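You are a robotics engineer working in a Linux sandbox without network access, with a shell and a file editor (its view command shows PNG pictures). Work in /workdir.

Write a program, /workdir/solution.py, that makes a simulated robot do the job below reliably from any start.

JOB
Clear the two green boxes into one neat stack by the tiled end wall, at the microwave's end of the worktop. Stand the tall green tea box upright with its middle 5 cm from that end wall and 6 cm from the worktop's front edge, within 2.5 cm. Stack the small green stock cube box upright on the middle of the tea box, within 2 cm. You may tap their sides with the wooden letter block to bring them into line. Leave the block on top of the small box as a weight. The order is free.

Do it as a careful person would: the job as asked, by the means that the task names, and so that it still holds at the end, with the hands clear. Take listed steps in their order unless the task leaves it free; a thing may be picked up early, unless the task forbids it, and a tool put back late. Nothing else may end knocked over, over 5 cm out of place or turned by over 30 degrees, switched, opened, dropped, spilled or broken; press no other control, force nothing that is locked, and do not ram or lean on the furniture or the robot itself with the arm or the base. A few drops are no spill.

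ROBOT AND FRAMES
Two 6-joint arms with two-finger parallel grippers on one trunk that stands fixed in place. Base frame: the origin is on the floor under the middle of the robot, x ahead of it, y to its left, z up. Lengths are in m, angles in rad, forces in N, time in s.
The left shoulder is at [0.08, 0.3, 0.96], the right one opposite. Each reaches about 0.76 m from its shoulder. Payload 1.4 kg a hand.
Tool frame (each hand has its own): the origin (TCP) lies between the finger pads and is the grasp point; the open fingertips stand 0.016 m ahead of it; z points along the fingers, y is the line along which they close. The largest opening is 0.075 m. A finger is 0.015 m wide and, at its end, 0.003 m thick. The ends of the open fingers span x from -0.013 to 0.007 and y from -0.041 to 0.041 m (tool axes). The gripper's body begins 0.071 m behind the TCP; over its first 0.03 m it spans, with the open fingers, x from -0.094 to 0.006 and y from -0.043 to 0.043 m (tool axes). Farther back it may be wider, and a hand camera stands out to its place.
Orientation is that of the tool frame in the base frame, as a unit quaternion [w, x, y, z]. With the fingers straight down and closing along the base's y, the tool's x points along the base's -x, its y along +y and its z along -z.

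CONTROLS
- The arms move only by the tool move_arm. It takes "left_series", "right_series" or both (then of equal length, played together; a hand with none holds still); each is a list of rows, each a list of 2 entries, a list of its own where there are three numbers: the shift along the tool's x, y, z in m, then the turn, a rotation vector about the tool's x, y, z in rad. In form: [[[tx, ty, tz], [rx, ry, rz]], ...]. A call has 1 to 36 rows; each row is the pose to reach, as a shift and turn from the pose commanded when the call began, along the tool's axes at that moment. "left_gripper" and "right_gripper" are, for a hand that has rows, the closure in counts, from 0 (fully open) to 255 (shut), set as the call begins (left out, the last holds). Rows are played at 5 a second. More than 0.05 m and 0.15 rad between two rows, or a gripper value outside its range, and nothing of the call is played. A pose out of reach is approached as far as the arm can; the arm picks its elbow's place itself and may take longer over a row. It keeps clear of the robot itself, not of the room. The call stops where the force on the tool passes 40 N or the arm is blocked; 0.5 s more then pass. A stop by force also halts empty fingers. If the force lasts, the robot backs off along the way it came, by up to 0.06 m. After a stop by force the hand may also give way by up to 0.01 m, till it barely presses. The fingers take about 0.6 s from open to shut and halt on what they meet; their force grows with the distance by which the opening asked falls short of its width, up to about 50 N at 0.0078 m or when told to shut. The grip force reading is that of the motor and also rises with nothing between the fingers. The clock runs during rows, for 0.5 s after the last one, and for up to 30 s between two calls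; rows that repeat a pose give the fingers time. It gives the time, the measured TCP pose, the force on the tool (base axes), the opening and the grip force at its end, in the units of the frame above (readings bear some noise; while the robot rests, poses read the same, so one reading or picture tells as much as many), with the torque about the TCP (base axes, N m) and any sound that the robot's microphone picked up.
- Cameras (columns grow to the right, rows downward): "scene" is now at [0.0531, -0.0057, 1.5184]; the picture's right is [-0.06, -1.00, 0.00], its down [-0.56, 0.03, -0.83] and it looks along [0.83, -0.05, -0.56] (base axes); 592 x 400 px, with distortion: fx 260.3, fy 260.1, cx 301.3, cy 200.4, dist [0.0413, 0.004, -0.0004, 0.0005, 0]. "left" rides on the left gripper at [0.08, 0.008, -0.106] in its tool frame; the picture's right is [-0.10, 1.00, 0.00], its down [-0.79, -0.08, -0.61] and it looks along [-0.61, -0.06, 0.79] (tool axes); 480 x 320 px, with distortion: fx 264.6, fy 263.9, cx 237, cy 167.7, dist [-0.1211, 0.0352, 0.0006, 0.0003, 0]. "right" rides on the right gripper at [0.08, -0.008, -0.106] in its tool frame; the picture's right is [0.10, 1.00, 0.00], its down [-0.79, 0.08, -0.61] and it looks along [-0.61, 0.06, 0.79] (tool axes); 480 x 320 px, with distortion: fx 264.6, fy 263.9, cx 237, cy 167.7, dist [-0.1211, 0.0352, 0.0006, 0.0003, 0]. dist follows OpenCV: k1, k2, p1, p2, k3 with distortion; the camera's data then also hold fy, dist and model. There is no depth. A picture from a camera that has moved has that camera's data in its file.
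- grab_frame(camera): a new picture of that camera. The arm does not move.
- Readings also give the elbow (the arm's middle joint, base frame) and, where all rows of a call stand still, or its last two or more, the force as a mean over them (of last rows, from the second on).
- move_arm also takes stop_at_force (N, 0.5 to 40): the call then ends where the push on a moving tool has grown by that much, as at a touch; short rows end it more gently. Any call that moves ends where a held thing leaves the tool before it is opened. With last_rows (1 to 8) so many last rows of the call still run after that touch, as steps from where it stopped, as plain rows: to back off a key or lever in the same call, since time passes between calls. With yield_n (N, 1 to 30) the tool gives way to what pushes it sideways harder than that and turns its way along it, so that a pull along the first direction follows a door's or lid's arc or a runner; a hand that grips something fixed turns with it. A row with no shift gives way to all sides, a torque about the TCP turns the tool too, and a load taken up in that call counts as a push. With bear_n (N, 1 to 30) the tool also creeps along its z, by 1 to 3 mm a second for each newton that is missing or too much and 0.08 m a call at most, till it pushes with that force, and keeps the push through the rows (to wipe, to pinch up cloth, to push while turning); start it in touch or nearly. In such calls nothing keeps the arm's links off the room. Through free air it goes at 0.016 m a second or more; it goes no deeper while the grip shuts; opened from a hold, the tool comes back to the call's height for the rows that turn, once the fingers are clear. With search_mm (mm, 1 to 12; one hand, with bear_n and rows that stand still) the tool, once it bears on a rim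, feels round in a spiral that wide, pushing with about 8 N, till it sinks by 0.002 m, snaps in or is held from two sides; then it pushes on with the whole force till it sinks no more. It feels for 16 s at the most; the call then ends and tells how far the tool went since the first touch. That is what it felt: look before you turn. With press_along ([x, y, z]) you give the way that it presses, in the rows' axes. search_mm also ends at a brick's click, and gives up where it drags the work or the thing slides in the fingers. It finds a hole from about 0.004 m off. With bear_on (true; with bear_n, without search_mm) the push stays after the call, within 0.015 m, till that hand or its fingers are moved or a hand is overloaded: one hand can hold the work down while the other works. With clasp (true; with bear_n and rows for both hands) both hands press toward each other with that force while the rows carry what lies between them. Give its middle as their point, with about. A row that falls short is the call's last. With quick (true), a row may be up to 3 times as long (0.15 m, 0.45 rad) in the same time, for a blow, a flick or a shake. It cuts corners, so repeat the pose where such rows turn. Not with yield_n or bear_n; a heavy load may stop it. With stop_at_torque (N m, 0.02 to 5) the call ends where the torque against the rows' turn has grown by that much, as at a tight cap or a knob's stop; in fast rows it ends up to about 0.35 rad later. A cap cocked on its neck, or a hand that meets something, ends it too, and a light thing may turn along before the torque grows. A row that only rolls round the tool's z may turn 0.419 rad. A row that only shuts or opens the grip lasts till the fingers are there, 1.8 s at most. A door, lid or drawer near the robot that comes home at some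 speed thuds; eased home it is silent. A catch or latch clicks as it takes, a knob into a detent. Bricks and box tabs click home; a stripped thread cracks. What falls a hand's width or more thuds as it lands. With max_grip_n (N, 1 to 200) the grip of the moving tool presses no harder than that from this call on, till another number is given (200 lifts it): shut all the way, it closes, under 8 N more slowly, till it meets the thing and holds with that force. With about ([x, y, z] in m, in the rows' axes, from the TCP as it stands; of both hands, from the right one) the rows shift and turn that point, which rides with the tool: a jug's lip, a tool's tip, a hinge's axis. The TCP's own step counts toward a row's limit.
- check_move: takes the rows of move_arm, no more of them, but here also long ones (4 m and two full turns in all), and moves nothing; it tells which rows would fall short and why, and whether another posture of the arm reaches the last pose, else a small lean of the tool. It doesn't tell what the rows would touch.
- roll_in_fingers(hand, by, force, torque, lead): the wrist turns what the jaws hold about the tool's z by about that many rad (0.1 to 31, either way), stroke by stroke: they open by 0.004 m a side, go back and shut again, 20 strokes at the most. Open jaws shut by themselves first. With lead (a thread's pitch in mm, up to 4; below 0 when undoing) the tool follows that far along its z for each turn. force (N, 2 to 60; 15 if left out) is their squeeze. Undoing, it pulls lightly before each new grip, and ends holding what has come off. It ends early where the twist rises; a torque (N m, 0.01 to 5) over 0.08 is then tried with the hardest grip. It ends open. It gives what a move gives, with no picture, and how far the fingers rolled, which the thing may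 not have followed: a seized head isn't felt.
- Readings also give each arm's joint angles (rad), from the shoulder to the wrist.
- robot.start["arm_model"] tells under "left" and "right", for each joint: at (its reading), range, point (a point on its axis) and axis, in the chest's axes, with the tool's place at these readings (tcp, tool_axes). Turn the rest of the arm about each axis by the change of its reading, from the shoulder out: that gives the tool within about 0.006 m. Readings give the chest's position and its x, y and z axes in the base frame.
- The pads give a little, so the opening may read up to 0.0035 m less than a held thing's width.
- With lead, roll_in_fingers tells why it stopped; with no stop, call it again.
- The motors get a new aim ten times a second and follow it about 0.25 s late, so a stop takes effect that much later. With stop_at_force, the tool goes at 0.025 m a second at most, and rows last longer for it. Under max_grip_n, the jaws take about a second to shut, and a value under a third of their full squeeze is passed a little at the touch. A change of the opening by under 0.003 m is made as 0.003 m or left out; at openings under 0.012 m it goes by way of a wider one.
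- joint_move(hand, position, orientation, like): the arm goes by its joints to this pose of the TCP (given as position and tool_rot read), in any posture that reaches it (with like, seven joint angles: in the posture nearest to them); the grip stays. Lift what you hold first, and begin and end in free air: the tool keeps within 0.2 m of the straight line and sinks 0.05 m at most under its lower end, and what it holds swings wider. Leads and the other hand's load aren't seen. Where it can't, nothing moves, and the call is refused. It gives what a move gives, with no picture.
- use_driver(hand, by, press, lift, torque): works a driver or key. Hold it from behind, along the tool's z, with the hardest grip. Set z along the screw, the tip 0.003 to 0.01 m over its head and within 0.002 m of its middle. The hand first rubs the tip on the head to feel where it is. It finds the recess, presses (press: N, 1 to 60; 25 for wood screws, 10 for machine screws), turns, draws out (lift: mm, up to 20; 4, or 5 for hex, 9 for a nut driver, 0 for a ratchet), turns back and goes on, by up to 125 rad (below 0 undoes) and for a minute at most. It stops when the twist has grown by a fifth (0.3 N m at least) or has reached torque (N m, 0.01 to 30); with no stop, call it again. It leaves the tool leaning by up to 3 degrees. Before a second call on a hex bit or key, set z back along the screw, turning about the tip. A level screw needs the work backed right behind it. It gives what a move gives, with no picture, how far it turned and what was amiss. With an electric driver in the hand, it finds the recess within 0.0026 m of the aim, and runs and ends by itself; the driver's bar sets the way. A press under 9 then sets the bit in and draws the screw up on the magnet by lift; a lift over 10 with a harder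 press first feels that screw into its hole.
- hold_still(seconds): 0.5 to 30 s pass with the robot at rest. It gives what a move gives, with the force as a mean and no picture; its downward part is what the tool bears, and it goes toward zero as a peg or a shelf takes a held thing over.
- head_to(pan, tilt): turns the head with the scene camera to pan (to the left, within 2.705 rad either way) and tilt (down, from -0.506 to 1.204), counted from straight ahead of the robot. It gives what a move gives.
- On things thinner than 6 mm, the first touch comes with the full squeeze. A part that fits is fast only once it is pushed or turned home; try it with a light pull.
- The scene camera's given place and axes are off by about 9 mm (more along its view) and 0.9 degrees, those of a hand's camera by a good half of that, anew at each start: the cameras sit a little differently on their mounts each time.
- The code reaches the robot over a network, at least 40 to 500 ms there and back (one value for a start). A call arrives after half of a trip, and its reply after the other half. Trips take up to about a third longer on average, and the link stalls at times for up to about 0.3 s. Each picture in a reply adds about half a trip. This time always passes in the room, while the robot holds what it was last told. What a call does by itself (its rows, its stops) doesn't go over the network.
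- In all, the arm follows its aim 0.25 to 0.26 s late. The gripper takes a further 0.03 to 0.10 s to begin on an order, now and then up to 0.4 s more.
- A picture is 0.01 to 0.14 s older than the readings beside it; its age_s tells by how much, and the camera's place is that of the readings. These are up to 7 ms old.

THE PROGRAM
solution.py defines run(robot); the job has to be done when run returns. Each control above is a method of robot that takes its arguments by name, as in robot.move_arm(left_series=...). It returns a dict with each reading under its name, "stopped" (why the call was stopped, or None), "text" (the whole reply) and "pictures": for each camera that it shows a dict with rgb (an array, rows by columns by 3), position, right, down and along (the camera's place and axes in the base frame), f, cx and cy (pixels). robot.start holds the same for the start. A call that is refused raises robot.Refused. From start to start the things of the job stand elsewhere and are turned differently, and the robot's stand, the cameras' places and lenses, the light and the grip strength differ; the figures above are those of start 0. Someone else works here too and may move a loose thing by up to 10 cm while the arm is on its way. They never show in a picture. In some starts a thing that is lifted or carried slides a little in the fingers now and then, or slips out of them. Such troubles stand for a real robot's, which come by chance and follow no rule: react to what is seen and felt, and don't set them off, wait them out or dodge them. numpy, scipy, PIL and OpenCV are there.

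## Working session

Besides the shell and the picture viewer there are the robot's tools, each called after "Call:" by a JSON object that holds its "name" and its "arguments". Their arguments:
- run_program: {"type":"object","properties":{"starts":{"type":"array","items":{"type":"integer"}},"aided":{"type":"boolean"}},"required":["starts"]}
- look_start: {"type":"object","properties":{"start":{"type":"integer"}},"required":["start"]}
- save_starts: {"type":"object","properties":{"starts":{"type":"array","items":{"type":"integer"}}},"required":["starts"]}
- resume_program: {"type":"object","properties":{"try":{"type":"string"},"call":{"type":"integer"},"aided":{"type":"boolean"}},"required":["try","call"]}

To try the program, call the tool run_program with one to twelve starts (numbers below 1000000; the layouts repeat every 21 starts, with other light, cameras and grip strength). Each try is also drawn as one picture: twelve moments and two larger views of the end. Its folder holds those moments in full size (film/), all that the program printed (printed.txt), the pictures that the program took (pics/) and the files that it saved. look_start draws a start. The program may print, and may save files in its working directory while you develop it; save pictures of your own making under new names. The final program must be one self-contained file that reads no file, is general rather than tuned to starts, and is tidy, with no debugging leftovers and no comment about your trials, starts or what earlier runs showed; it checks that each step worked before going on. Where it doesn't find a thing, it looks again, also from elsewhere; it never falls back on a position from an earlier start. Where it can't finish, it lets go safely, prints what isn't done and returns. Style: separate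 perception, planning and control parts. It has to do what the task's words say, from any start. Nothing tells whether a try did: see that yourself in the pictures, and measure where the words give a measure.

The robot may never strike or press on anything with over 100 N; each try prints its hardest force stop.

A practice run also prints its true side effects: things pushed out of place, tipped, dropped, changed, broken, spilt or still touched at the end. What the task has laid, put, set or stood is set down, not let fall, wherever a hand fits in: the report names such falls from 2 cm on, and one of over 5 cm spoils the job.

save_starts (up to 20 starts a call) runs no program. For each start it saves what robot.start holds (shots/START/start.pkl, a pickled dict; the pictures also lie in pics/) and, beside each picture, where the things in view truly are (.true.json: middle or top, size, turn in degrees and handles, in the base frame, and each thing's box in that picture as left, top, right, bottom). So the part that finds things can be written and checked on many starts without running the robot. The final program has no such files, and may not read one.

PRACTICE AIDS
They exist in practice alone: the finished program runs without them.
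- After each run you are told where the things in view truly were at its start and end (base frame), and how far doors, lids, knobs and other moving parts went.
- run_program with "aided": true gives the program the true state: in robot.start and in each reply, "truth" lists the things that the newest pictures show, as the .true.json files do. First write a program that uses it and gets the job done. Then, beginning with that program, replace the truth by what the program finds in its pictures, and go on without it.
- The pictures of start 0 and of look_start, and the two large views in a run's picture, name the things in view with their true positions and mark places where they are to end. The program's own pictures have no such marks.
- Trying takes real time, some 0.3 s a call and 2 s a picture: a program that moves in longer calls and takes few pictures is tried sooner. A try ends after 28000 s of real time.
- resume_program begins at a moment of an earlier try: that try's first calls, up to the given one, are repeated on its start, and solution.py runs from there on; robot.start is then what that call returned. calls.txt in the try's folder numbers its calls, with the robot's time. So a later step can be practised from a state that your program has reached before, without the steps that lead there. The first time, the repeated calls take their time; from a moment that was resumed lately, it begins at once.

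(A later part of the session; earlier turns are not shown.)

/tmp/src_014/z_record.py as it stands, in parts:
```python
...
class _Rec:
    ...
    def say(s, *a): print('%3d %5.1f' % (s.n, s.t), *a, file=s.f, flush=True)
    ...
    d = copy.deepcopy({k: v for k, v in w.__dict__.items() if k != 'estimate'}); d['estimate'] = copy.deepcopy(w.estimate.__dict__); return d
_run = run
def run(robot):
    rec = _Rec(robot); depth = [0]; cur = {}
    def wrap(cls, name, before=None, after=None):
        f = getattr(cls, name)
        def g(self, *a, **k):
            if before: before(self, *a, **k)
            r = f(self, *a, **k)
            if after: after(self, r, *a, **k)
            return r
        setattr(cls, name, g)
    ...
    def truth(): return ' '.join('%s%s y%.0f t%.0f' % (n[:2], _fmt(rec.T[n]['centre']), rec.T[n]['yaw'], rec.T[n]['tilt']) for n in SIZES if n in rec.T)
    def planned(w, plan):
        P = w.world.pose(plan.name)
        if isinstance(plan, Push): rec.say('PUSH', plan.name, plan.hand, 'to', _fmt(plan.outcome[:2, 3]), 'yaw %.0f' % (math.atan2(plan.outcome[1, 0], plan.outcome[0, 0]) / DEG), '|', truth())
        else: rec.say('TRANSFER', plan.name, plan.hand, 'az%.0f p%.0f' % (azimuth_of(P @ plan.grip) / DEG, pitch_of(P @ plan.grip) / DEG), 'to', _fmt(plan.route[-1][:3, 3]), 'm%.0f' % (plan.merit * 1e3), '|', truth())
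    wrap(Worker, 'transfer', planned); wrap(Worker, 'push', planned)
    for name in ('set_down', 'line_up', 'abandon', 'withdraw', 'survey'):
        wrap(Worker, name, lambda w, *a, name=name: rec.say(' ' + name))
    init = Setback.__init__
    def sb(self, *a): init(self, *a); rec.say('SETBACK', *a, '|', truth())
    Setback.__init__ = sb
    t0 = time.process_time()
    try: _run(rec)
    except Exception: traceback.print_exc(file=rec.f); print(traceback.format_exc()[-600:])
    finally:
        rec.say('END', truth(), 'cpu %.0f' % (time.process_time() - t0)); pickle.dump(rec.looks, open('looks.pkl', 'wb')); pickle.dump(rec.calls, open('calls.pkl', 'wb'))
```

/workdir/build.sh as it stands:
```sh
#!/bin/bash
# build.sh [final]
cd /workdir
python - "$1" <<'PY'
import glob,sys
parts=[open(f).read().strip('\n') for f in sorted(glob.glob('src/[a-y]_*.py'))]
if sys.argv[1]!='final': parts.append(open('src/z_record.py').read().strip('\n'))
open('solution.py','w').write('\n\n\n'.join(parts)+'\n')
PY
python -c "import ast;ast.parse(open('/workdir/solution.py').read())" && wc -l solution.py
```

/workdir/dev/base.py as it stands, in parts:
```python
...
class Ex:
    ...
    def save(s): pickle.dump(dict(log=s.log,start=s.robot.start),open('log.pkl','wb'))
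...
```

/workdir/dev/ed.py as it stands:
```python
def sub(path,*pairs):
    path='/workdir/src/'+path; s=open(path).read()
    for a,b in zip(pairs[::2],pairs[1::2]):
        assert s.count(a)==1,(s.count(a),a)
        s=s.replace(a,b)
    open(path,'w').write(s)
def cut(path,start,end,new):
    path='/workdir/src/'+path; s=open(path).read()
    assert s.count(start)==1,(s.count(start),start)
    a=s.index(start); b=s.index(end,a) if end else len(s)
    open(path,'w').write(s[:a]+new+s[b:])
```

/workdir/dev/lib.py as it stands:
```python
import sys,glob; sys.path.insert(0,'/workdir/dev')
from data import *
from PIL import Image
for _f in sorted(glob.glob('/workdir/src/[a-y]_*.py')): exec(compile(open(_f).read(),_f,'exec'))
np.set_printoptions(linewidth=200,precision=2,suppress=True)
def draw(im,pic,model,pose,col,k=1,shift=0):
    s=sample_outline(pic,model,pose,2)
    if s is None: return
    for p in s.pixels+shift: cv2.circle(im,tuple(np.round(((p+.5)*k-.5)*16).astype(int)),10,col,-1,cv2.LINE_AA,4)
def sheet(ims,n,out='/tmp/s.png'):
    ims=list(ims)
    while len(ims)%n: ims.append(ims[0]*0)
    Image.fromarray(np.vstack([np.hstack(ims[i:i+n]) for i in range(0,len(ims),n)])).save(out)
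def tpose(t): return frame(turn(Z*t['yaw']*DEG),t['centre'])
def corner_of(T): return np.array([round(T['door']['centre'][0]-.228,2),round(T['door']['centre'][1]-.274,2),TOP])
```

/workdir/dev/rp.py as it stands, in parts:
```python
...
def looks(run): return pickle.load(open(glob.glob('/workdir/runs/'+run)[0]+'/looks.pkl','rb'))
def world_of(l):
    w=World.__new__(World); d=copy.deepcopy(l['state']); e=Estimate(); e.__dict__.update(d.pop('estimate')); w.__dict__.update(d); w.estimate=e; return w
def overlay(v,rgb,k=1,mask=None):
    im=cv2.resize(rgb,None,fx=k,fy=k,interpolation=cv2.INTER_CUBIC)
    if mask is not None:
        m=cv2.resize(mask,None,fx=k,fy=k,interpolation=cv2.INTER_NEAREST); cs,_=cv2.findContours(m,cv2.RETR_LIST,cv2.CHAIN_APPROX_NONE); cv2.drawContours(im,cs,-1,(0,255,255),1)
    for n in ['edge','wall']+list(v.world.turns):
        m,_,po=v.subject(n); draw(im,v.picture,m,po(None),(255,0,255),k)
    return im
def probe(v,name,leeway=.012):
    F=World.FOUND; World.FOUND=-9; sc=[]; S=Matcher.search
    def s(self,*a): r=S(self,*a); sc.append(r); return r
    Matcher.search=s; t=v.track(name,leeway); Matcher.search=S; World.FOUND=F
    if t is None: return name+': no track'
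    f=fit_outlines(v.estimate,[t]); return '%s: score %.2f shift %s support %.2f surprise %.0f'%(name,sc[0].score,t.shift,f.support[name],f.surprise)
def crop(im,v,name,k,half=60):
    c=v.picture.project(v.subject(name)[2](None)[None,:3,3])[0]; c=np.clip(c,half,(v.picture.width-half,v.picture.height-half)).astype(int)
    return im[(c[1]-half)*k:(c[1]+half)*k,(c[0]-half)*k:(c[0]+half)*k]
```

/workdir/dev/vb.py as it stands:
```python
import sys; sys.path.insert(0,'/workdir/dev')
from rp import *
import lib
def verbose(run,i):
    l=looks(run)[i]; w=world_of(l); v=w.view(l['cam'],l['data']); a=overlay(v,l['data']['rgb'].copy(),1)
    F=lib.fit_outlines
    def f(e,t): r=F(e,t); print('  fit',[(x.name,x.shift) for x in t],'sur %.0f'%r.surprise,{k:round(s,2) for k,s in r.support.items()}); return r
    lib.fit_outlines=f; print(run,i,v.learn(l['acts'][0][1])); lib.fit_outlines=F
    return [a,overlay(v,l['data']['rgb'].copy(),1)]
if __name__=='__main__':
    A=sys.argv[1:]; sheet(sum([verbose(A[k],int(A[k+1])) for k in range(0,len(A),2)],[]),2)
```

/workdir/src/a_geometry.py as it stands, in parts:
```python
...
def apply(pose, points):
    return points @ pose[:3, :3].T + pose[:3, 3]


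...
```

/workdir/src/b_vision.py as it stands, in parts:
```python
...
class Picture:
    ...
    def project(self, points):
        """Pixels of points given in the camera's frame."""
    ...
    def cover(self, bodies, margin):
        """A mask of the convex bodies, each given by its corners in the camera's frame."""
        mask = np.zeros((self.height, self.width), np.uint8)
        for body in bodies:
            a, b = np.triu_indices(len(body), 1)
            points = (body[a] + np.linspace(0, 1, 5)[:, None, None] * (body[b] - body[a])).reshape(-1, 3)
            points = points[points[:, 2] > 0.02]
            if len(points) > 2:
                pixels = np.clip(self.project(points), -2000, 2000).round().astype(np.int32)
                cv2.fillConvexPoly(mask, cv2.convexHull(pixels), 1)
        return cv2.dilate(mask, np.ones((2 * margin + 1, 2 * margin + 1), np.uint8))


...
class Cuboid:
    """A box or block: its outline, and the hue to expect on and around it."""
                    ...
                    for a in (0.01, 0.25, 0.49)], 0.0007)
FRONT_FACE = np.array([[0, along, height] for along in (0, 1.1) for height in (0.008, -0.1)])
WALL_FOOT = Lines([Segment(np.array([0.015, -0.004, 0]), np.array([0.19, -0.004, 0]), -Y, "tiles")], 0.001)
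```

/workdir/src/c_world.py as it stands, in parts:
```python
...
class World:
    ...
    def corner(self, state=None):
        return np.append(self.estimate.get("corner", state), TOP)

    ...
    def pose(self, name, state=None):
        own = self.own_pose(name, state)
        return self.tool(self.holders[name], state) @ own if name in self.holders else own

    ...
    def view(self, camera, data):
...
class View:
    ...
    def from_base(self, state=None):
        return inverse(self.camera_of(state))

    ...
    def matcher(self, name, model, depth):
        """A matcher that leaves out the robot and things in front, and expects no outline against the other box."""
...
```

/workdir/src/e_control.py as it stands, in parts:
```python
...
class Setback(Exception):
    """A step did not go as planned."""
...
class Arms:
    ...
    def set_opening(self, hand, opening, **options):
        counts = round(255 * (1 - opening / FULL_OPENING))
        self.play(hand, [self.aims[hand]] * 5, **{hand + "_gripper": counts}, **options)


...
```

```bash
cd /workdir && cat > /tmp/dbg.py <<'E'
import sys; sys.path.insert(0,'/workdir/dev')
from rp import *
ims=[]
for i in (25,40):
    l=looks('015_start57')[i]; w=world_of(l); v=w.view(l['cam'],l['data'])
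    print(v.camera_of(None)[:3,3]*1000, w.corner()*1000, apply(v.from_base(), w.corner()+FRONT_FACE))
    m=v.matcher('tea',Cuboid('tea'),0.15)
    ims.append(overlay(v,l['data']['rgb'].copy(),1,m.hidden))
sheet(ims,2)
E
python /tmp/dbg.py
```

```text
[486.38  98.63 904.47] [ 515.52 -541.43  910.  ] [[-0.46 -0.42  0.16]
 [-0.39 -0.5   0.13]
 [ 0.33  0.31 -0.06]
 [ 0.4   0.23 -0.09]]
[482.67  92.9  903.95] [ 516.27 -540.83  910.  ] [[-0.46 -0.41  0.14]
 [-0.39 -0.49  0.12]
 [ 0.34  0.32 -0.04]
 [ 0.41  0.24 -0.07]]
```

View /tmp/s.png

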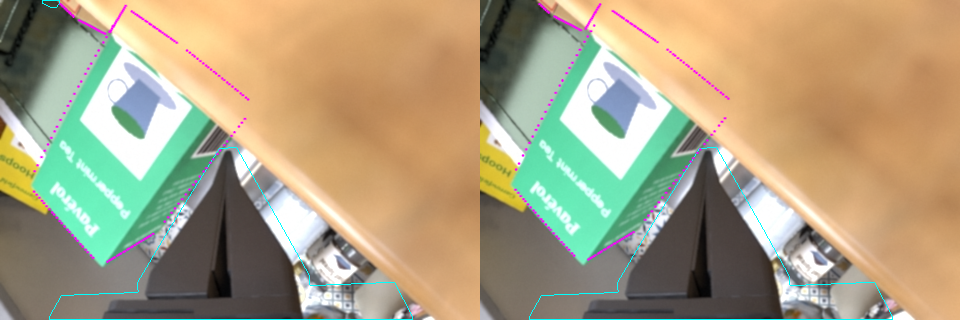

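```bash
cd /workdir && python - <<'E'
import sys; sys.path.insert(0,'dev')
from ed import *
sub('b_vision.py',
'''            points = (body[a] + np.linspace(0, 1, 5)[:, None, None] * (body[b] - body[a])).reshape(-1, 3)
            points = points[points[:, 2] > 0.02]
            if len(points) > 2:
                pixels = np.clip(self.project(points), -2000, 2000).round().astype(np.int32)
''','''            to_near_plane = np.clip((0.021 - body[a, 2]) / (body[b, 2] - body[a, 2] + 1e-12), 0, 1)
            shares = np.vstack([np.linspace(0 * a, 1, 5), to_near_plane])
            points = (body[a] + shares[:, :, None] * (body[b] - body[a])).reshape(-1, 3)
            points = points[points[:, 2] > 0.02]
            if len(points) > 2:
                pixels = self.project(points).round().astype(np.int32)
''')
sub('b_vision.py',"for height in (0.008, -0.1)])","for height in (0.005, -0.1)])")
E
python /tmp/dbg.py >/dev/null; cp /tmp/s.png /tmp/s2.png; python dev/vb.py 015_start57 25 015_start57 40 015_start57 45 015_start57 50 | grep -v fit; cat dev/t_looks.py
```

```text
015_start57 25 {'tea'}
015_start57 40 {'tea'}
015_start57 45 set()
015_start57 50 {'tea', 'block'}
"""Replays every recorded learn() on a focus; reports misses and changes of error."""
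from rp import *
import sys,multiprocessing as mp
def one(d):
    L=looks(d.split('/')[-1]); out=[]
    for i,l in enumerate(L):
        if not l['acts'] or not l['acts'][0][1] or len(sys.argv)>2 and not eval(sys.argv[2]): continue
        w=world_of(l); focus=l['acts'][0][1]
        if not w.corner_found or not all(map(w.knows,focus)): continue
        def errs():
            r={}
            for n in focus:
                if n in l['fresh']:
                    p=w.pose(n); r[n]=np.append((p[:3,3]-l['T'][n]['centre'])*1e3,wrapped(math.atan2(p[1,0],p[0,0])/DEG-l['T'][n]['yaw'],90))
            return r
        e0=errs(); seen=w.view(l['cam'],l['data']).learn(focus); e1=errs()
        for n in e0: out.append((d[-11:],i,l['cam'],n,n in w.holders,n in seen,n in l['acts'][0][2],e0[n],e1[n]))
    return out
if __name__=='__main__':
    R=sum(mp.Pool(2).map(one,sorted(glob.glob('/workdir/runs/'+sys.argv[1]))),[])
    for r in R:
        there=np.linalg.norm(r[7][:3])<18; worse=np.linalg.norm(r[8][:3])-np.linalg.norm(r[7][:3])>5 or abs(r[8][3])-abs(r[7][3])>4
        if (there and not r[5] and (r[2]!='scene' or not r[4])) or worse or (r[5] and not r[6]): print(*r[:7],r[7].round(),r[8].round())
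    for cam in (0,1):
      for n in SIZES:
        for held in (0,1):
            S=[r for r in R if r[3]==n and r[4]==held and (r[2]=='scene')==cam and np.linalg.norm(r[7][:3])<30]
            if S: print('scene' if cam else 'hand',n,'held' if held else '',len(S),'seen %.2f (was %.2f)'%(np.mean([r[5] for r in S]),np.mean([r[6] for r in S])),np.sqrt(np.mean([r[8]**2 for r in S],0)))
```

View /tmp/s2.png

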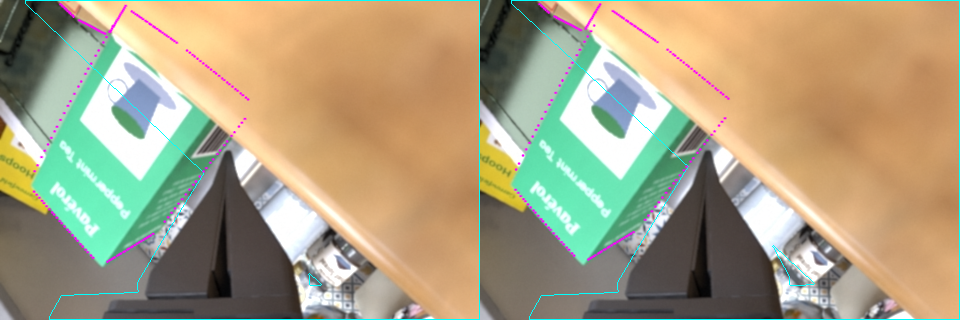

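```bash
cd /workdir && python dev/t_looks.py '015_start5[2-7]' | tail -22 && python - <<'E'
import sys; sys.path.insert(0,'dev')
from ed import *
sub('z_record.py','''    init = Setback.__init__
''','''    if FAULTS:
        import os, re
        k = int(re.findall(r'\\d+', os.getcwd())[-1]) if 'start' in os.getcwd() else int(rec.start['pictures']['scene']['f'] * 1000)
        fault = [FAULTS[k % len(FAULTS)]]; rec.say('FAULT', fault, os.getcwd())
        def inject(w, plan):
            if not fault or plan.name != fault[0][0]: return
            p = w.world.pose(plan.name)
            high = p[2, 3] > 1.05; over = np.linalg.norm((p - plan.route[-1])[:2, 3]) < 0.03
            if high and over == (fault[0][1] == 'over'):
                kind = fault.pop()[2]; rec.say('INJECT', kind, truth())
                if kind == 'fake': raise Setback('injected')
                w.arms.set_opening(plan.hand, plan.width + 0.006); w.arms.set_opening(plan.hand, 0.0)
        wrap(Worker, 'check_load', inject)
    init = Setback.__init__
''','''_run = run
''','''FAULTS = [('stock', 'top', 'fake'), ('stock', 'over', 'drop'), ('block', 'over', 'drop'), ('block', 'top', 'drop'), ('stock', 'top', 'drop'), ('block', 'top', 'fake')]
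_run = run
''')
E
./build.sh
```

```text
015_start56 26 scene tea False True True [-1.  3. -0.  0.] [10.  7.  0.  1.]
015_start57 15 right block False True True [-5. -0.  0. -2.] [-8. -7. -0. -0.]
015_start57 20 right block True True True [-1.  0. -1. -1.] [-4.  6.  1. -1.]
015_start57 25 left tea False True False [-4.  2. -0. -2.] [-4.  2. -0. -2.]
015_start57 26 left tea False True False [-4.  2. -0. -2.] [-2.  4. -0. -1.]
015_start57 30 left tea False True False [-4.  2. -0. -1.] [-4.  1. -0. -1.]
015_start57 31 left tea False True False [-4.  2. -0. -0.] [-3.  3. -0. -1.]
015_start57 35 left tea False True False [-4.  1. -0. -0.] [-4.  1. -0. -0.]
015_start57 36 left tea False True False [-4.  1. -0. -0.] [-3.  4. -0. -1.]
015_start57 40 left tea False True False [-3.  1. -0.  0.] [-3.  1. -0.  0.]
015_start57 41 left tea False True False [-3.  1. -0.  0.] [-3.  1. -0.  0.]
015_start57 45 left tea False False False [-3.  1. -0. -0.] [-3.  1. -0. -0.]
015_start57 46 left tea False False False [-3.  1. -0. -0.] [-3.  1. -0. -0.]
hand tea  117 seen 0.98 (was 0.91) [6.08 3.29 0.23 0.93]
hand tea held 28 seen 1.00 (was 1.00) [7.53 4.14 1.06 0.55]
hand stock  78 seen 1.00 (was 1.00) [7.16 4.41 0.27 0.89]
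hand stock held 43 seen 1.00 (was 1.00) [7.29 4.31 0.94 0.65]
hand block  114 seen 1.00 (was 1.00) [7.2  3.21 0.21 1.16]
hand block held 55 seen 1.00 (was 1.00) [7.74 3.37 1.09 0.52]
scene tea  78 seen 1.00 (was 1.00) [6.85 3.85 0.44 1.44]
scene stock  64 seen 1.00 (was 1.00) [6.96 3.58 0.25 1.72]
scene block  53 seen 1.00 (was 1.00) [6.98 3.44 0.28 1.01]
1827 solution.py
```

Call:
{"name": "run_program", "arguments": {"starts": [66,67,68,69,70,71], "aided": true}}

```text
start 66: the program ran to its end; ended at 319 s after 265 calls; force stops 0; side effects: none; picture: runs/016_start66/film.png
truly, at the start (base frame, m): box of peppermint tea middle [0.608, 0.115, 0.975], turned 9.0 degrees; worktop over the washer top [0.781, 0.204, 0.91], turned -180.0 degrees; box of stock cubes middle [0.584, -0.312, 0.94], turned -180.0 degrees; letter block a middle [0.541, -0.047, 0.93], turned -81.0 degrees; washing machine power button middle [0.428, 0.364, 0.787], slid to -0.0 (shut 0.0, open 0.003); washing machine start button middle [0.428, 0.329, 0.745], slid to -0.0 (shut 0.0, open 0.003); washing machine programme dial middle [0.421, 0.571, 0.765], turned to 0.0 degrees (shut 0.0, open 240.0); time dial middle [0.673, -0.431, 1.048], turned to 0.0 degrees (shut 0.0, open 330.0); door middle [0.698, -0.216, 1.043], turned to 0.0 degrees (shut 0.0, open 100.0); back door handle middle [0.361, -0.642, 1.07], turned to -0.0 degrees (shut 0.0, open 40.0)
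truly, at the end (base frame, m): box of peppermint tea middle [0.535, -0.436, 0.975], turned -16.0 degrees; worktop over the washer top [0.781, 0.204, 0.91], turned -180.0 degrees; box of stock cubes middle [0.531, -0.436, 1.07], turned 166.0 degrees; letter block a middle [0.528, -0.435, 1.12], turned -101.0 degrees; washing machine power button middle [0.428, 0.364, 0.787], slid to -0.0 (shut 0.0, open 0.003); washing machine start button middle [0.428, 0.329, 0.745], slid to -0.0 (shut 0.0, open 0.003); washing machine programme dial middle [0.421, 0.571, 0.765], turned to 0.0 degrees (shut 0.0, open 240.0); back door handle middle [0.361, -0.642, 1.07], turned to -0.0 degrees (shut 0.0, open 40.0); back door thumb-turn middle [0.4, -0.66, 0.95], turned to 90.0 degrees (shut 90.0, open 0.0); stop button middle [0.682, -0.409, 0.953], slid to -0.0 (shut 0.0, open 0.002); time dial middle [0.673, -0.431, 1.048], turned to 0.0 degrees (shut 0.0, open 330.0); start button middle [0.682, -0.453, 0.953], slid to -0.0 (shut 0.0, open 0.002); door middle [0.698, -0.216, 1.043], turned to 0.0 degrees (shut 0.0, open 100.0)
truly, parts that move: washing machine power button slides from 0 (shut) to 3 (open) mm: -0 at the start, -0 to -0 on the way, -0 at the end; washing machine start button slides from 0 (shut) to 3 (open) mm: -0 at the start, -0 to -0 on the way, -0 at the end; washing machine programme dial turns from 0 (shut) to 240 (open) degrees: 0 at the start, 0 to 0 on the way, 0 at the end; time dial turns from 0 (shut) to 330 (open) degrees: 0 at the start, 0 to 0 on the way, 0 at the end; door turns from 0 (shut) to 100 (open) degrees: 0 at the start, 0 to 0 on the way, 0 at the end; back door handle turns from 0 (shut) to 40 (open) degrees: -0 at the start, -0 to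 -0 on the way, -0 at the end; back door thumb-turn turns from 90 (shut) to 0 (open) degrees: 90 at the start, 90 to 90 on the way, 90 at the end; stop button slides from 0 (shut) to 2 (open) mm: -0 at the start, -0 to -0 on the way, -0 at the end
Setback: injected
Setback: stopped in row 6 (right hand): the held thing left the tool; the commanded pose is now the measured one
Done: the stack stands, with the block on top.

start 67: the program ran to its end; ended at 314 s after 233 calls; force stops 0; side effects: none; picture: runs/016_start67/film.png
truly, at the start (base frame, m): box of peppermint tea middle [0.633, 0.151, 0.975], turned 175.0 degrees; letter block a middle [0.603, -0.084, 0.93], turned 163.0 degrees; washing machine power button middle [0.478, 0.314, 0.787], slid to -0.0 (shut 0.0, open 0.003); washing machine start button middle [0.478, 0.279, 0.745], slid to -0.0 (shut 0.0, open 0.003); washing machine programme dial middle [0.471, 0.521, 0.765], turned to 0.0 degrees (shut 0.0, open 240.0); stop button middle [0.732, -0.459, 0.953], slid to -0.0 (shut 0.0, open 0.002); door middle [0.748, -0.266, 1.043], turned to 0.0 degrees (shut 0.0, open 100.0); start button middle [0.732, -0.503, 0.953], slid to -0.0 (shut 0.0, open 0.002); time dial middle [0.723, -0.481, 1.048], turned to 0.0 degrees (shut 0.0, open 330.0); back door thumb-turn middle [0.45, -0.71, 0.95], turned to 90.0 degrees (shut 90.0, open 0.0); back door handle middle [0.411, -0.692, 1.07], turned to -0.0 degrees (shut 0.0, open 40.0); washing machine detergent drawer middle [0.544, 0.693, 0.757], slid to 0.0 (shut 0.0, open 0.16)
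truly, at the end (base frame, m): box of peppermint tea middle [0.584, -0.482, 0.975], turned 165.0 degrees; worktop over the washer top [0.831, 0.154, 0.91], turned -180.0 degrees; box of stock cubes middle [0.58, -0.487, 1.07], turned 166.0 degrees; letter block a middle [0.576, -0.491, 1.12], turned 167.0 degrees; washing machine power button middle [0.478, 0.314, 0.787], slid to -0.0 (shut 0.0, open 0.003); washing machine start button middle [0.478, 0.279, 0.745], slid to -0.0 (shut 0.0, open 0.003); back door handle middle [0.411, -0.692, 1.07], turned to -0.0 degrees (shut 0.0, open 40.0); back door thumb-turn middle [0.45, -0.71, 0.95], turned to 90.0 degrees (shut 90.0, open 0.0); stop button middle [0.732, -0.459, 0.953], slid to -0.0 (shut 0.0, open 0.002)
truly, parts that move: washing machine power button slides from 0 (shut) to 3 (open) mm: -0 at the start, -0 to -0 on the way, -0 at the end; washing machine start button slides from 0 (shut) to 3 (open) mm: -0 at the start, -0 to -0 on the way, -0 at the end; washing machine programme dial turns from 0 (shut) to 240 (open) degrees: 0 at the start, 0 to 0 on the way, 0 at the end; stop button slides from 0 (shut) to 2 (open) mm: -0 at the start, -0 to -0 on the way, -0 at the end; door turns from 0 (shut) to 100 (open) degrees: 0 at the start, 0 to 0 on the way, 0 at the end; start button slides from 0 (shut) to 2 (open) mm: -0 at the start, -0 to -0 on the way, -0 at the end; time dial turns from 0 (shut) to 330 (open) degrees: 0 at the start, 0 to 0 on the way, 0 at the end; back door thumb-turn turns from 90 (shut) to 0 (open) degrees: 90 at the start, 90 to 90 on the way, 90 at the end
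Setback: the stock cube box is not where it was
Setback: the stock cube box has slid in the fingers
Done: the stack stands, with the block on top.

start 68: the program ran to its end; ended at 409 s after 302 calls; force stops 0; side effects: none; picture: runs/016_start68/film.png
truly, at the start (base frame, m): box of peppermint tea middle [0.658, 0.073, 0.975], turned 98.0 degrees; worktop over the washer top [0.831, 0.154, 0.91], turned -180.0 degrees; box of stock cubes middle [0.567, -0.33, 0.94], turned -180.0 degrees; letter block a middle [0.626, -0.095, 0.93], turned -164.0 degrees; washing machine power button middle [0.478, 0.314, 0.787], slid to -0.0 (shut 0.0, open 0.003); washing machine start button middle [0.478, 0.279, 0.745], slid to -0.0 (shut 0.0, open 0.003); washing machine programme dial middle [0.471, 0.521, 0.765], turned to 0.0 degrees (shut 0.0, open 240.0); stop button middle [0.732, -0.459, 0.953], slid to -0.0 (shut 0.0, open 0.002); door middle [0.748, -0.266, 1.043], turned to 0.0 degrees (shut 0.0, open 100.0); start button middle [0.732, -0.503, 0.953], slid to -0.0 (shut 0.0, open 0.002); time dial middle [0.723, -0.481, 1.048], turned to 0.0 degrees (shut 0.0, open 330.0); back door handle middle [0.411, -0.692, 1.07], turned to -0.0 degrees (shut 0.0, open 40.0); washing machine detergent drawer middle [0.544, 0.693, 0.757], slid to 0.0 (shut 0.0, open 0.16)
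truly, at the end (base frame, m): box of peppermint tea middle [0.584, -0.482, 0.975], turned 165.0 degrees; worktop over the washer top [0.831, 0.154, 0.91], turned -180.0 degrees; box of stock cubes middle [0.581, -0.484, 1.07], turned 166.0 degrees; letter block a middle [0.573, -0.482, 1.12], turned 168.0 degrees; back door handle middle [0.411, -0.692, 1.07], turned to -0.0 degrees (shut 0.0, open 40.0); back door thumb-turn middle [0.45, -0.71, 0.95], turned to 90.0 degrees (shut 90.0, open 0.0); stop button middle [0.732, -0.459, 0.953], slid to -0.0 (shut 0.0, open 0.002); time dial middle [0.723, -0.481, 1.048], turned to 0.0 degrees (shut 0.0, open 330.0); door middle [0.748, -0.266, 1.043], turned to 0.0 degrees (shut 0.0, open 100.0)
truly, parts that move: washing machine power button slides from 0 (shut) to 3 (open) mm: -0 at the start, -0 to -0 on the way, -0 at the end; washing machine start button slides from 0 (shut) to 3 (open) mm: -0 at the start, -0 to -0 on the way, -0 at the end; washing machine programme dial turns from 0 (shut) to 240 (open) degrees: 0 at the start, 0 to 0 on the way, 0 at the end; stop button slides from 0 (shut) to 2 (open) mm: -0 at the start, -0 to -0 on the way, -0 at the end; door turns from 0 (shut) to 100 (open) degrees: 0 at the start, 0 to 0 on the way, 0 at the end; start button slides from 0 (shut) to 2 (open) mm: -0 at the start, -0 to -0 on the way, -0 at the end; time dial turns from 0 (shut) to 330 (open) degrees: 0 at the start, 0 to 0 on the way, 0 at the end; back door handle turns from 0 (shut) to 40 (open) degrees: -0 at the start, -0 to -0 on the way, -0 at the end
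Setback: the stock cube box is not where it was
Setback: the letter block has slipped out
Not done: the tea box, the stock cube box, the letter block not in place.

start 69: the program ran to its end; ended at 868 s after 571 calls; force stops 0; side effects: letter block a tipped; letter block a on the floor; letter block a was dropped, not set down; picture: runs/016_start69/film.png
truly, at the start (base frame, m): box of peppermint tea middle [0.61, 0.056, 0.975], turned -85.0 degrees; worktop over the washer top [0.781, 0.204, 0.91], turned -180.0 degrees; box of stock cubes middle [0.522, -0.228, 0.94], turned -180.0 degrees; letter block a middle [0.583, -0.087, 0.93], turned -50.0 degrees; washing machine power button middle [0.428, 0.364, 0.787], slid to -0.0 (shut 0.0, open 0.003); washing machine start button middle [0.428, 0.329, 0.745], slid to -0.0 (shut 0.0, open 0.003); washing machine programme dial middle [0.421, 0.571, 0.765], turned to 0.0 degrees (shut 0.0, open 240.0); back door handle middle [0.361, -0.642, 1.07], turned to -0.0 degrees (shut 0.0, open 40.0); stop button middle [0.682, -0.409, 0.953], slid to -0.0 (shut 0.0, open 0.002); start button middle [0.682, -0.453, 0.953], slid to -0.0 (shut 0.0, open 0.002); time dial middle [0.673, -0.431, 1.048], turned to 0.0 degrees (shut 0.0, open 330.0); door middle [0.698, -0.216, 1.043], turned to 0.0 degrees (shut 0.0, open 100.0)
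truly, at the end (base frame, m): box of peppermint tea middle [0.533, -0.434, 0.975], turned -16.0 degrees; worktop over the washer top [0.781, 0.204, 0.91], turned -180.0 degrees; box of stock cubes middle [0.528, -0.435, 1.07], turned 165.0 degrees; back door handle middle [0.361, -0.642, 1.07], turned to -0.0 degrees (shut 0.0, open 40.0); back door thumb-turn middle [0.4, -0.66, 0.95], turned to 90.0 degrees (shut 90.0, open 0.0); stop button middle [0.682, -0.409, 0.953], slid to -0.0 (shut 0.0, open 0.002); time dial middle [0.673, -0.431, 1.048], turned to 0.0 degrees (shut 0.0, open 330.0); start button middle [0.682, -0.453, 0.953], slid to -0.0 (shut 0.0, open 0.002); door middle [0.698, -0.216, 1.043], turned to 0.0 degrees (shut 0.0, open 100.0); back door middle [0.083, -0.716, 0.993], turned to 0.0 degrees (shut 0.0, open 80.0)
truly, parts that move: washing machine power button slides from 0 (shut) to 3 (open) mm: -0 at the start, -0 to -0 on the way, -0 at the end; washing machine start button slides from 0 (shut) to 3 (open) mm: -0 at the start, -0 to -0 on the way, -0 at the end; washing machine programme dial turns from 0 (shut) to 240 (open) degrees: 0 at the start, 0 to 0 on the way, 0 at the end; back door handle turns from 0 (shut) to 40 (open) degrees: -0 at the start, -0 to -0 on the way, -0 at the end; stop button slides from 0 (shut) to 2 (open) mm: -0 at the start, -0 to -0 on the way, -0 at the end; start button slides from 0 (shut) to 2 (open) mm: -0 at the start, -0 to -0 on the way, -0 at the end; time dial turns from 0 (shut) to 330 (open) degrees: 0 at the start, 0 to 0 on the way, 0 at the end; door turns from 0 (shut) to 100 (open) degrees: 0 at the start, 0 to 0 on the way, 0 at the end
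Setback: the letter block has slipped out
Setback: the letter block is not where it was
Setback: the letter block is not where it was
Setback: the letter block is not where it was
Setback: the letter block is not where it was
Setback: the letter block is not where it was
Setback: the letter block is not where it was
Setback: the letter block is not where it was
Setback: the letter block is not where it was
Setback: the letter block has moved
Setback: the letter block is not where it was
Setback: the letter block is not where it was
Setback: the letter block is not where it was
Setback: the letter block has moved
Setback: the letter block is not where it was
Setback: the letter block is not where it was
Setback: the letter block is not where it was
Setback: the letter block is not where it was
Not done: the letter block not in place.

start 70: the program ran to its end; ended at 404 s after 264 calls; force stops 0; side effects: none; picture: runs/016_start70/film.png
truly, at the start (base frame, m): box of peppermint tea middle [0.637, 0.097, 0.975], turned -86.0 degrees; box of stock cubes middle [0.604, -0.274, 0.94], turned -180.0 degrees; letter block a middle [0.602, -0.111, 0.93], turned 2.0 degrees; washing machine power button middle [0.478, 0.314, 0.787], slid to -0.0 (shut 0.0, open 0.003); washing machine start button middle [0.478, 0.279, 0.745], slid to -0.0 (shut 0.0, open 0.003); washing machine programme dial middle [0.471, 0.521, 0.765], turned to 0.0 degrees (shut 0.0, open 240.0); stop button middle [0.732, -0.459, 0.953], slid to -0.0 (shut 0.0, open 0.002); door middle [0.748, -0.266, 1.043], turned to 0.0 degrees (shut 0.0, open 100.0); start button middle [0.732, -0.503, 0.953], slid to -0.0 (shut 0.0, open 0.002); time dial middle [0.723,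 -0.481, 1.048], turned to 0.0 degrees (shut 0.0, open 330.0); back door handle middle [0.411, -0.692, 1.07], turned to -0.0 degrees (shut 0.0, open 40.0); washing machine detergent drawer middle [0.544, 0.693, 0.757], slid to 0.0 (shut 0.0, open 0.16)
truly, at the end (base frame, m): box of peppermint tea middle [0.587, -0.482, 0.975], turned -15.0 degrees; worktop over the washer top [0.831, 0.154, 0.91], turned -180.0 degrees; box of stock cubes middle [0.584, -0.485, 1.07], turned 167.0 degrees; letter block a middle [0.587, -0.481, 1.12], turned -9.0 degrees; washing machine power button middle [0.478, 0.314, 0.787], slid to -0.0 (shut 0.0, open 0.003); washing machine start button middle [0.478, 0.279, 0.745], slid to -0.0 (shut 0.0, open 0.003); back door handle middle [0.411, -0.692, 1.07], turned to -0.0 degrees (shut 0.0, open 40.0); back door thumb-turn middle [0.45, -0.71, 0.95], turned to 90.0 degrees (shut 90.0, open 0.0); stop button middle [0.732, -0.459, 0.953], slid to -0.0 (shut 0.0, open 0.002)
truly, parts that move: washing machine power button slides from 0 (shut) to 3 (open) mm: -0 at the start, -0 to -0 on the way, -0 at the end; washing machine start button slides from 0 (shut) to 3 (open) mm: -0 at the start, -0 to -0 on the way, -0 at the end; washing machine programme dial turns from 0 (shut) to 240 (open) degrees: 0 at the start, 0 to 0 on the way, 0 at the end; stop button slides from 0 (shut) to 2 (open) mm: -0 at the start, -0 to -0 on the way, -0 at the end; door turns from 0 (shut) to 100 (open) degrees: 0 at the start, 0 to 0 on the way, 0 at the end; start button slides from 0 (shut) to 2 (open) mm: -0 at the start, -0 to -0 on the way, -0 at the end; time dial turns from 0 (shut) to 330 (open) degrees: 0 at the start, 0 to 0 on the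 way, 0 at the end; back door handle turns from 0 (shut) to 40 (open) degrees: -0 at the start, -0 to -0 on the way, -0 at the end
Setback: the stock cube box has slipped out
Done: the stack stands, with the block on top.

start 71: the program ran to its end; ended at 466 s after 268 calls; force stops 0; side effects: none; picture: runs/016_start71/film.png
truly, at the start (base frame, m): box of peppermint tea middle [0.617, 0.03, 0.975], turned 89.0 degrees; worktop over the washer top [0.831, 0.154, 0.91], turned -180.0 degrees; box of stock cubes middle [0.654, -0.196, 0.94], turned -180.0 degrees; letter block a middle [0.586, -0.068, 0.93], turned 99.0 degrees; washing machine power button middle [0.478, 0.314, 0.787], slid to -0.0 (shut 0.0, open 0.003); washing machine start button middle [0.478, 0.279, 0.745], slid to -0.0 (shut 0.0, open 0.003); washing machine programme dial middle [0.471, 0.521, 0.765], turned to 0.0 degrees (shut 0.0, open 240.0); stop button middle [0.732, -0.459, 0.953], slid to -0.0 (shut 0.0, open 0.002); door middle [0.748, -0.266, 1.043], turned to 0.0 degrees (shut 0.0, open 100.0); start button middle [0.732, -0.503, 0.953], slid to -0.0 (shut 0.0, open 0.002); time dial middle [0.723, -0.481, 1.048], turned to 0.0 degrees (shut 0.0, open 330.0); back door thumb-turn middle [0.45, -0.71, 0.95], turned to 90.0 degrees (shut 90.0, open 0.0); back door handle middle [0.411, -0.692, 1.07], turned to -0.0 degrees (shut 0.0, open 40.0); washing machine detergent drawer middle [0.544, 0.693, 0.757], slid to 0.0 (shut 0.0, open 0.16)
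truly, at the end (base frame, m): box of peppermint tea middle [0.584, -0.484, 0.975], turned 164.0 degrees; worktop over the washer top [0.831, 0.154, 0.91], turned -180.0 degrees; box of stock cubes middle [0.583, -0.486, 1.07], turned 165.0 degrees; letter block a middle [0.579, -0.486, 1.12], turned 77.0 degrees; washing machine power button middle [0.478, 0.314, 0.787], slid to -0.0 (shut 0.0, open 0.003); washing machine start button middle [0.478, 0.279, 0.745], slid to -0.0 (shut 0.0, open 0.003); back door handle middle [0.411, -0.692, 1.07], turned to -0.0 degrees (shut 0.0, open 40.0); back door thumb-turn middle [0.45, -0.71, 0.95], turned to 90.0 degrees (shut 90.0, open 0.0); stop button middle [0.732, -0.459, 0.953], slid to -0.0 (shut 0.0, open 0.002); time dial middle [0.723, -0.481, 1.048], turned to 0.0 degrees (shut 0.0, open 330.0)
truly, parts that move: washing machine power button slides from 0 (shut) to 3 (open) mm: -0 at the start, -0 to -0 on the way, -0 at the end; washing machine start button slides from 0 (shut) to 3 (open) mm: -0 at the start, -0 to -0 on the way, -0 at the end; washing machine programme dial turns from 0 (shut) to 240 (open) degrees: 0 at the start, 0 to 0 on the way, 0 at the end; stop button slides from 0 (shut) to 2 (open) mm: -0 at the start, -0 to -0 on the way, -0 at the end; door turns from 0 (shut) to 100 (open) degrees: 0 at the start, 0 to 0 on the way, 0 at the end; start button slides from 0 (shut) to 2 (open) mm: -0 at the start, -0 to -0 on the way, -0 at the end; time dial turns from 0 (shut) to 330 (open) degrees: 0 at the start, 0 to 0 on the way, 0 at the end; back door thumb-turn turns from 90 (shut) to 0 (open) degrees: 90 at the start, 90 to 90 on the way, 90 at the end
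Setback: injected
Done: the stack stands, with the block on top.
```

```bash
cd /workdir && for s in 66 68; do echo == $s; awk '/INJECT/{f=1} f{print; n++} n>'$([ $s = 66 ] && echo 16 || echo 60)'{exit}' runs/016_start$s/trace.txt | cut -c1-175; done
```

```text
== 66
124 148.6 INJECT fake te[535 -435 975] y-16 t0 st[580 -309 1097] y167 t0 bl[636 -120 930] y-91 t0
124 148.6 SETBACK injected | te[535 -435 975] y-16 t0 st[580 -309 1097] y167 t0 bl[636 -120 930] y-91 t0
124 148.6  abandon
125 150.2     grip r 0 ->39.2 6.5
125 150.2  set_down
126 155.2     move r [564 -302 956] err [-0 2 2] [0 -1 0] lead [0 -0 -8] F [-0 -0 2] stock [581 -308 940] y167 t0
127 156.2     move r [564 -302 956] err [0 1 2] [0 -1 0] lead [1 -1 -8] F [-5 0 2] stock [581 -308 940] y167 t0
128 158.0     grip r 54 ->54.4 0.1
129 160.2     move r [515 -290 971] err [-0 2 -0] [0 0 1] lead [-3 1 1] F [5 0 -0]
130 161.6     move r [461 -279 985] err [0 2 3] [1 -0 1] lead [-4 0 -2] F [3 -0 0]
131 161.6   look#46 right ['stock'] -> block,stock,tea | cor[-8 2] te[-8 2 0] 2 st[-5 6 -0] 5 bl[-6 5 0] 2
131 161.6  withdraw
132 165.2     move r [391 -264 1018] err [1 3 2] [0 -1 1] lead [-4 -1 -2] F [4 -1 0]
133 167.1     move r [310 -330 960] err [1 -3 1] [-0 -0 0] lead [-3 3 -2] F [2 -1 0]
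133 167.1  survey
134 167.1   look#47 scene ['block', 'tea', 'stock'] -> block,edge,stock,tea | cor[-7 3] te[-8 3 0] 3 st[-6 4 -0] 1 bl[-6 6 0] 3
134 167.1 TRANSFER stock right az-12 p62 to [527 -432 1070] m4 | te[535 -435 975] y-16 t0 st[581 -308 940] y167 t0 bl[636 -120 930] y-91 t0
== 68
243 305.6 INJECT drop te[584 -482 975] y165 t0 st[581 -484 1070] y166 t0 bl[573 -483 1147] y168 t1
244 307.4     grip r 46 ->45.5 0.1
245 311.6     grip r 0 ->0.0 44.7
245 311.6 SETBACK the letter block has slipped out | te[584 -482 975] y165 t0 st[581 -484 1070] y166 t0 bl[573 -482 1120] y168 t0
245 311.6  abandon
246 313.2     grip r 0 ->0.0 45.0
246 313.2  withdraw
247 316.4     move r [506 -473 1186] err [-2 -1 -4] [-0 1 -1] lead [-2 -1 9] F [4 -1 3]
248 319.3     move r [310 -330 960] err [-3 1 -1] [-0 0 0] lead [1 0 1] F [2 -2 2]
249 321.3     grip r 75 ->75.1 0.0
249 321.3  survey
250 321.3   look#89 scene ['tea', 'stock', 'block'] -> edge,tea | cor[-2 -2] te[-2 -3 0] 2 st[-2 -2 0] 3 bl[5 -5 -190] 0
250 321.3   find stock
252 323.3   look#90 scene ['tea', 'block'] -> edge,tea | cor[-2 -2] te[-3 -3 0] 2 bl[5 -5 -190] 0
252 323.3   find stock
254 325.7   look#91 scene ['tea', 'block'] -> edge,tea | cor[-2 -2] te[-3 -3 0] 2 bl[5 -5 -190] 0
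254 325.7   find stock
255 327.8     move r [448 -342 1010] err [-1 2 -3] [1 0 0] lead [3 1 3] F [-4 1 -2]
256 327.8   look#92 right [] -> edge,tea,wall | cor[-2 -2] te[-3 -3 0] 2 bl[5 -5 -190] 0
256 327.8   find stock
257 330.6     move r [448 -142 1010] err [-2 2 -4] [1 1 0] lead [3 0 3] F [-3 -2 -2]
258 330.6   look#93 right [] -> edge,tea | cor[-2 -2] te[-3 -3 0] 2 bl[5 -5 -190] 0
258 330.6   find stock
259 334.5     move r [448 -242 1010] err [-2 -2 -3] [-0 0 -1] lead [3 -1 3] F [-5 0 -3]
260 334.5   look#94 right [] -> edge | cor[-2 -2] te[-3 -3 0] 2 bl[5 -5 -190] 0
260 334.5   find stock
261 337.0     move l [448 158 1010] err [-2 -2 0] [-0 0 -0] lead [2 -0 -1] F [-4 3 -3]
262 337.0   look#95 left [] -> edge | cor[-2 -2] te[-3 -3 0] 2 bl[5 -5 -190] 0
262 337.0   find tea
262 337.0   find stock
262 337.0   look#95 left ['stock'] -> edge | cor[-2 -2] st[-16 -49 -130] -56 bl[5 -5 -190] 0
263 344.7     move l [448 258 1010] err [-1 0 1] [-0 -0 -0] lead [-1 1 2] F [5 -1 2]
264 344.7   look#96 left [] -> edge | cor[-2 -2] bl[5 -5 -190] 0
264 344.7   find tea
264 344.7   find stock
265 346.8     move l [310 330 960] err [4 4 4] [1 -1 1] lead [-4 -2 -3] F [2 0 1]
266 348.6     move r [310 -330 960] err [-4 -1 -3] [-1 1 0] lead [4 -1 4] F [-0 2 0]
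266 348.6  survey
268 350.0   look#97 scene ['block'] -> edge | cor[-2 -2] bl[5 -5 -190] 0
268 350.0   find tea
268 350.0   look#97 scene ['tea'] -> edge,tea | cor[-2 -2] te[-3 -2 0] 3
268 350.0   find stock
268 350.0   find block
270 352.3   look#98 scene ['tea'] -> edge,tea | cor[-2 -2] te[-3 -2 0] 3
270 352.3   find stock
270 352.3   find block
272 354.6   look#99 scene ['tea'] -> edge,tea | cor[-2 -2] te[-3 -2 0] 3
272 354.6   find stock
272 354.6   find block
273 356.7     move r [448 -342 1010] err [-1 2 -3] [0 0 0] lead [2 0 3] F [-4 0 -2]
274 356.7   look#100 right [] -> edge,tea,wall | cor[-2 -1] te[-3 -4 0] 2
274 356.7   find stock
274 356.7   find block
274 356.7   look#100 right ['block'] -> edge,tea,wall | cor[-2 -1] te[-3 -4 0] 2 bl[164 551 -190] -18
275 359.8     move r [448 -142 1010] err [-3 3 -3] [1 1 1] lead [3 -0 2] F [-4 -3 -2]
276 359.8   look#101 right [] -> edge,tea | cor[-2 -1] te[-3 -4 0] 2
276 359.8   find stock
276 359.8   find block
276 359.8   look#101 right ['block'] -> edge,tea | cor[-2 -1] te[-3 -4 0] 2 bl[193 548 -190] 42
277 364.1     move r [448 -242 1010] err [-2 -2 -2] [-1 -0 -0] lead [3 -1 3] F [-4 0 -2]
278 364.1   look#102 right [] -> edge | cor[-2 -1] te[-3 -4 0] 2
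```

```bash
cd /workdir && cat > /tmp/dbg.py <<'E'
import sys; sys.path.insert(0,'/workdir/dev')
from rp import *
ims=[]
for i in (89,90,91):
    l=looks('016_start68')[i]; w=world_of(l); v=w.view(l['cam'],l['data'])
    if i==89: print(probe(v,'stock')); w0=w
    ims.append(crop(overlay(v,l['data']['rgb'].copy(),3),v,'tea',3,55))
a=np.hstack(ims)
ims=[]
for i in (92,95):
    l=looks('016_start68')[i]; w=world_of(l); v=w.view(l['cam'],l['data']); ims.append(overlay(v,l['data']['rgb'].copy(),1))
b=np.hstack(ims); Image.fromarray(np.vstack([a[:,:960],b])).save('/tmp/s.png')
E
python /tmp/dbg.py; grep -n -B12 -A14 "left the tool" runs/016_start66/trace.txt | cut -c1-175
```

```text
stock: score 0.33 shift [0 0] support 0.54 surprise 0
169-143 175.3   look#51 right ['stock'] -> block,stock,tea | cor[-7 3] te[-8 2 -0] 2 st[-7 4 0] 2 bl[-6 6 0] 3
170-144 176.6     move r [513 -292 960] err [1 -1 -0] [0 -0 0] lead [2 3 0] F [-4 -1 -0]
171-145 176.6   look#52 right ['stock'] -> block,stock,tea | cor[-7 3] te[-8 2 -0] 2 st[-7 4 0] 2 bl[-6 6 0] 3
172-146 178.4     move r [537 -297 954] err [1 0 1] [-0 0 -0] lead [3 -1 0] F [-3 0 -0]
173-147 178.4   look#53 right ['stock'] -> block,stock,tea | cor[-8 3] te[-8 2 -0] 2 st[-7 4 0] 2 bl[-6 6 -0] 3
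174-148 180.2     move r [566 -302 946] err [1 -2 1] [-0 -0 -0] lead [3 -0 1] F [-5 0 0]
175-149 180.2   look#54 right ['stock'] -> stock,tea | cor[-8 3] te[-8 2 -0] 2 st[-7 4 0] 2 bl[-6 6 -0] 3
176-150 184.5     grip r 0 ->38.9 10.9
177-151 185.5     move r [568 -303 963] err [-4 1 -10] [0 2 1] lead [5 1 20] F [-0 0 -4] stock [578 -309 944] y169 t2
178-152 186.4     move r [568 -303 963] err [-0 2 2] [0 0 1] lead [6 1 19] F [-0 -0 -3] stock [582 -308 956] y169 t0
179-153 186.4   look#55 right ['stock'] -> stock,tea | cor[-8 3] te[-8 2 -0] 2 st*[-6 5 1] -0 bl[-6 6 -0] 3
180-154 186.4   look#56 right ['stock'] -> stock,tea | cor[-8 3] te[-8 2 -0] 2 st*[-6 5 1] -0 bl[-6 6 -0] 3
181:155 189.4 SETBACK stopped in row 6 (right hand): the held thing left the tool; the commanded pose is now the measured one | te[535 -435 975] y-16 t0 st[583 -309 940] y173 
182-155 189.4  abandon
183-156 191.0     grip r 0 ->0.0 15.6
184-156 191.0  withdraw
185-157 194.2     move r [500 -287 1103] err [-1 1 3] [0 -0 0] lead [-3 2 -1] F [3 -0 2]
186-158 196.4     move r [310 -330 960] err [-1 -0 3] [-1 -0 -0] lead [-2 -1 -3] F [3 0 2]
187-159 198.4     grip r 75 ->74.2 0.1
188-159 198.4  survey
189-160 198.4   look#57 scene ['block', 'tea', 'stock'] -> block,edge,stock,tea | cor[-7 3] te[-8 2 -0] 2 st[-7 5 -0] -3 bl[-5 6 -0] 3
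190-160 198.4 TRANSFER stock right az-10 p62 to [527 -433 1070] m4 | te[535 -435 975] y-16 t0 st[583 -309 940] y173 t0 bl[636 -120 930] y-91 t0
191-161 200.5     grip r 75 ->74.2 0.1
192-162 202.3     move r [430 -284 1015] err [1 1 -2] [1 -0 1] lead [4 3 5] F [-4 -1 -3]
193-163 202.3   look#58 right ['stock'] -> block,stock,tea,wall | cor[-7 3] te[-8 2 -0] 2 st[-6 4 0] 1 bl[-5 6 -0] 3
194-164 204.1     move r [472 -291 988] err [-2 -2 -2] [-1 0 -1] lead [2 -1 -3] F [-1 1 1]
195-165 204.1   look#59 right ['stock'] -> block,stock,tea | cor[-7 3] te[-8 2 -0] 2 st[-6 4 0] 1 bl[-5 6 -0] 3
```

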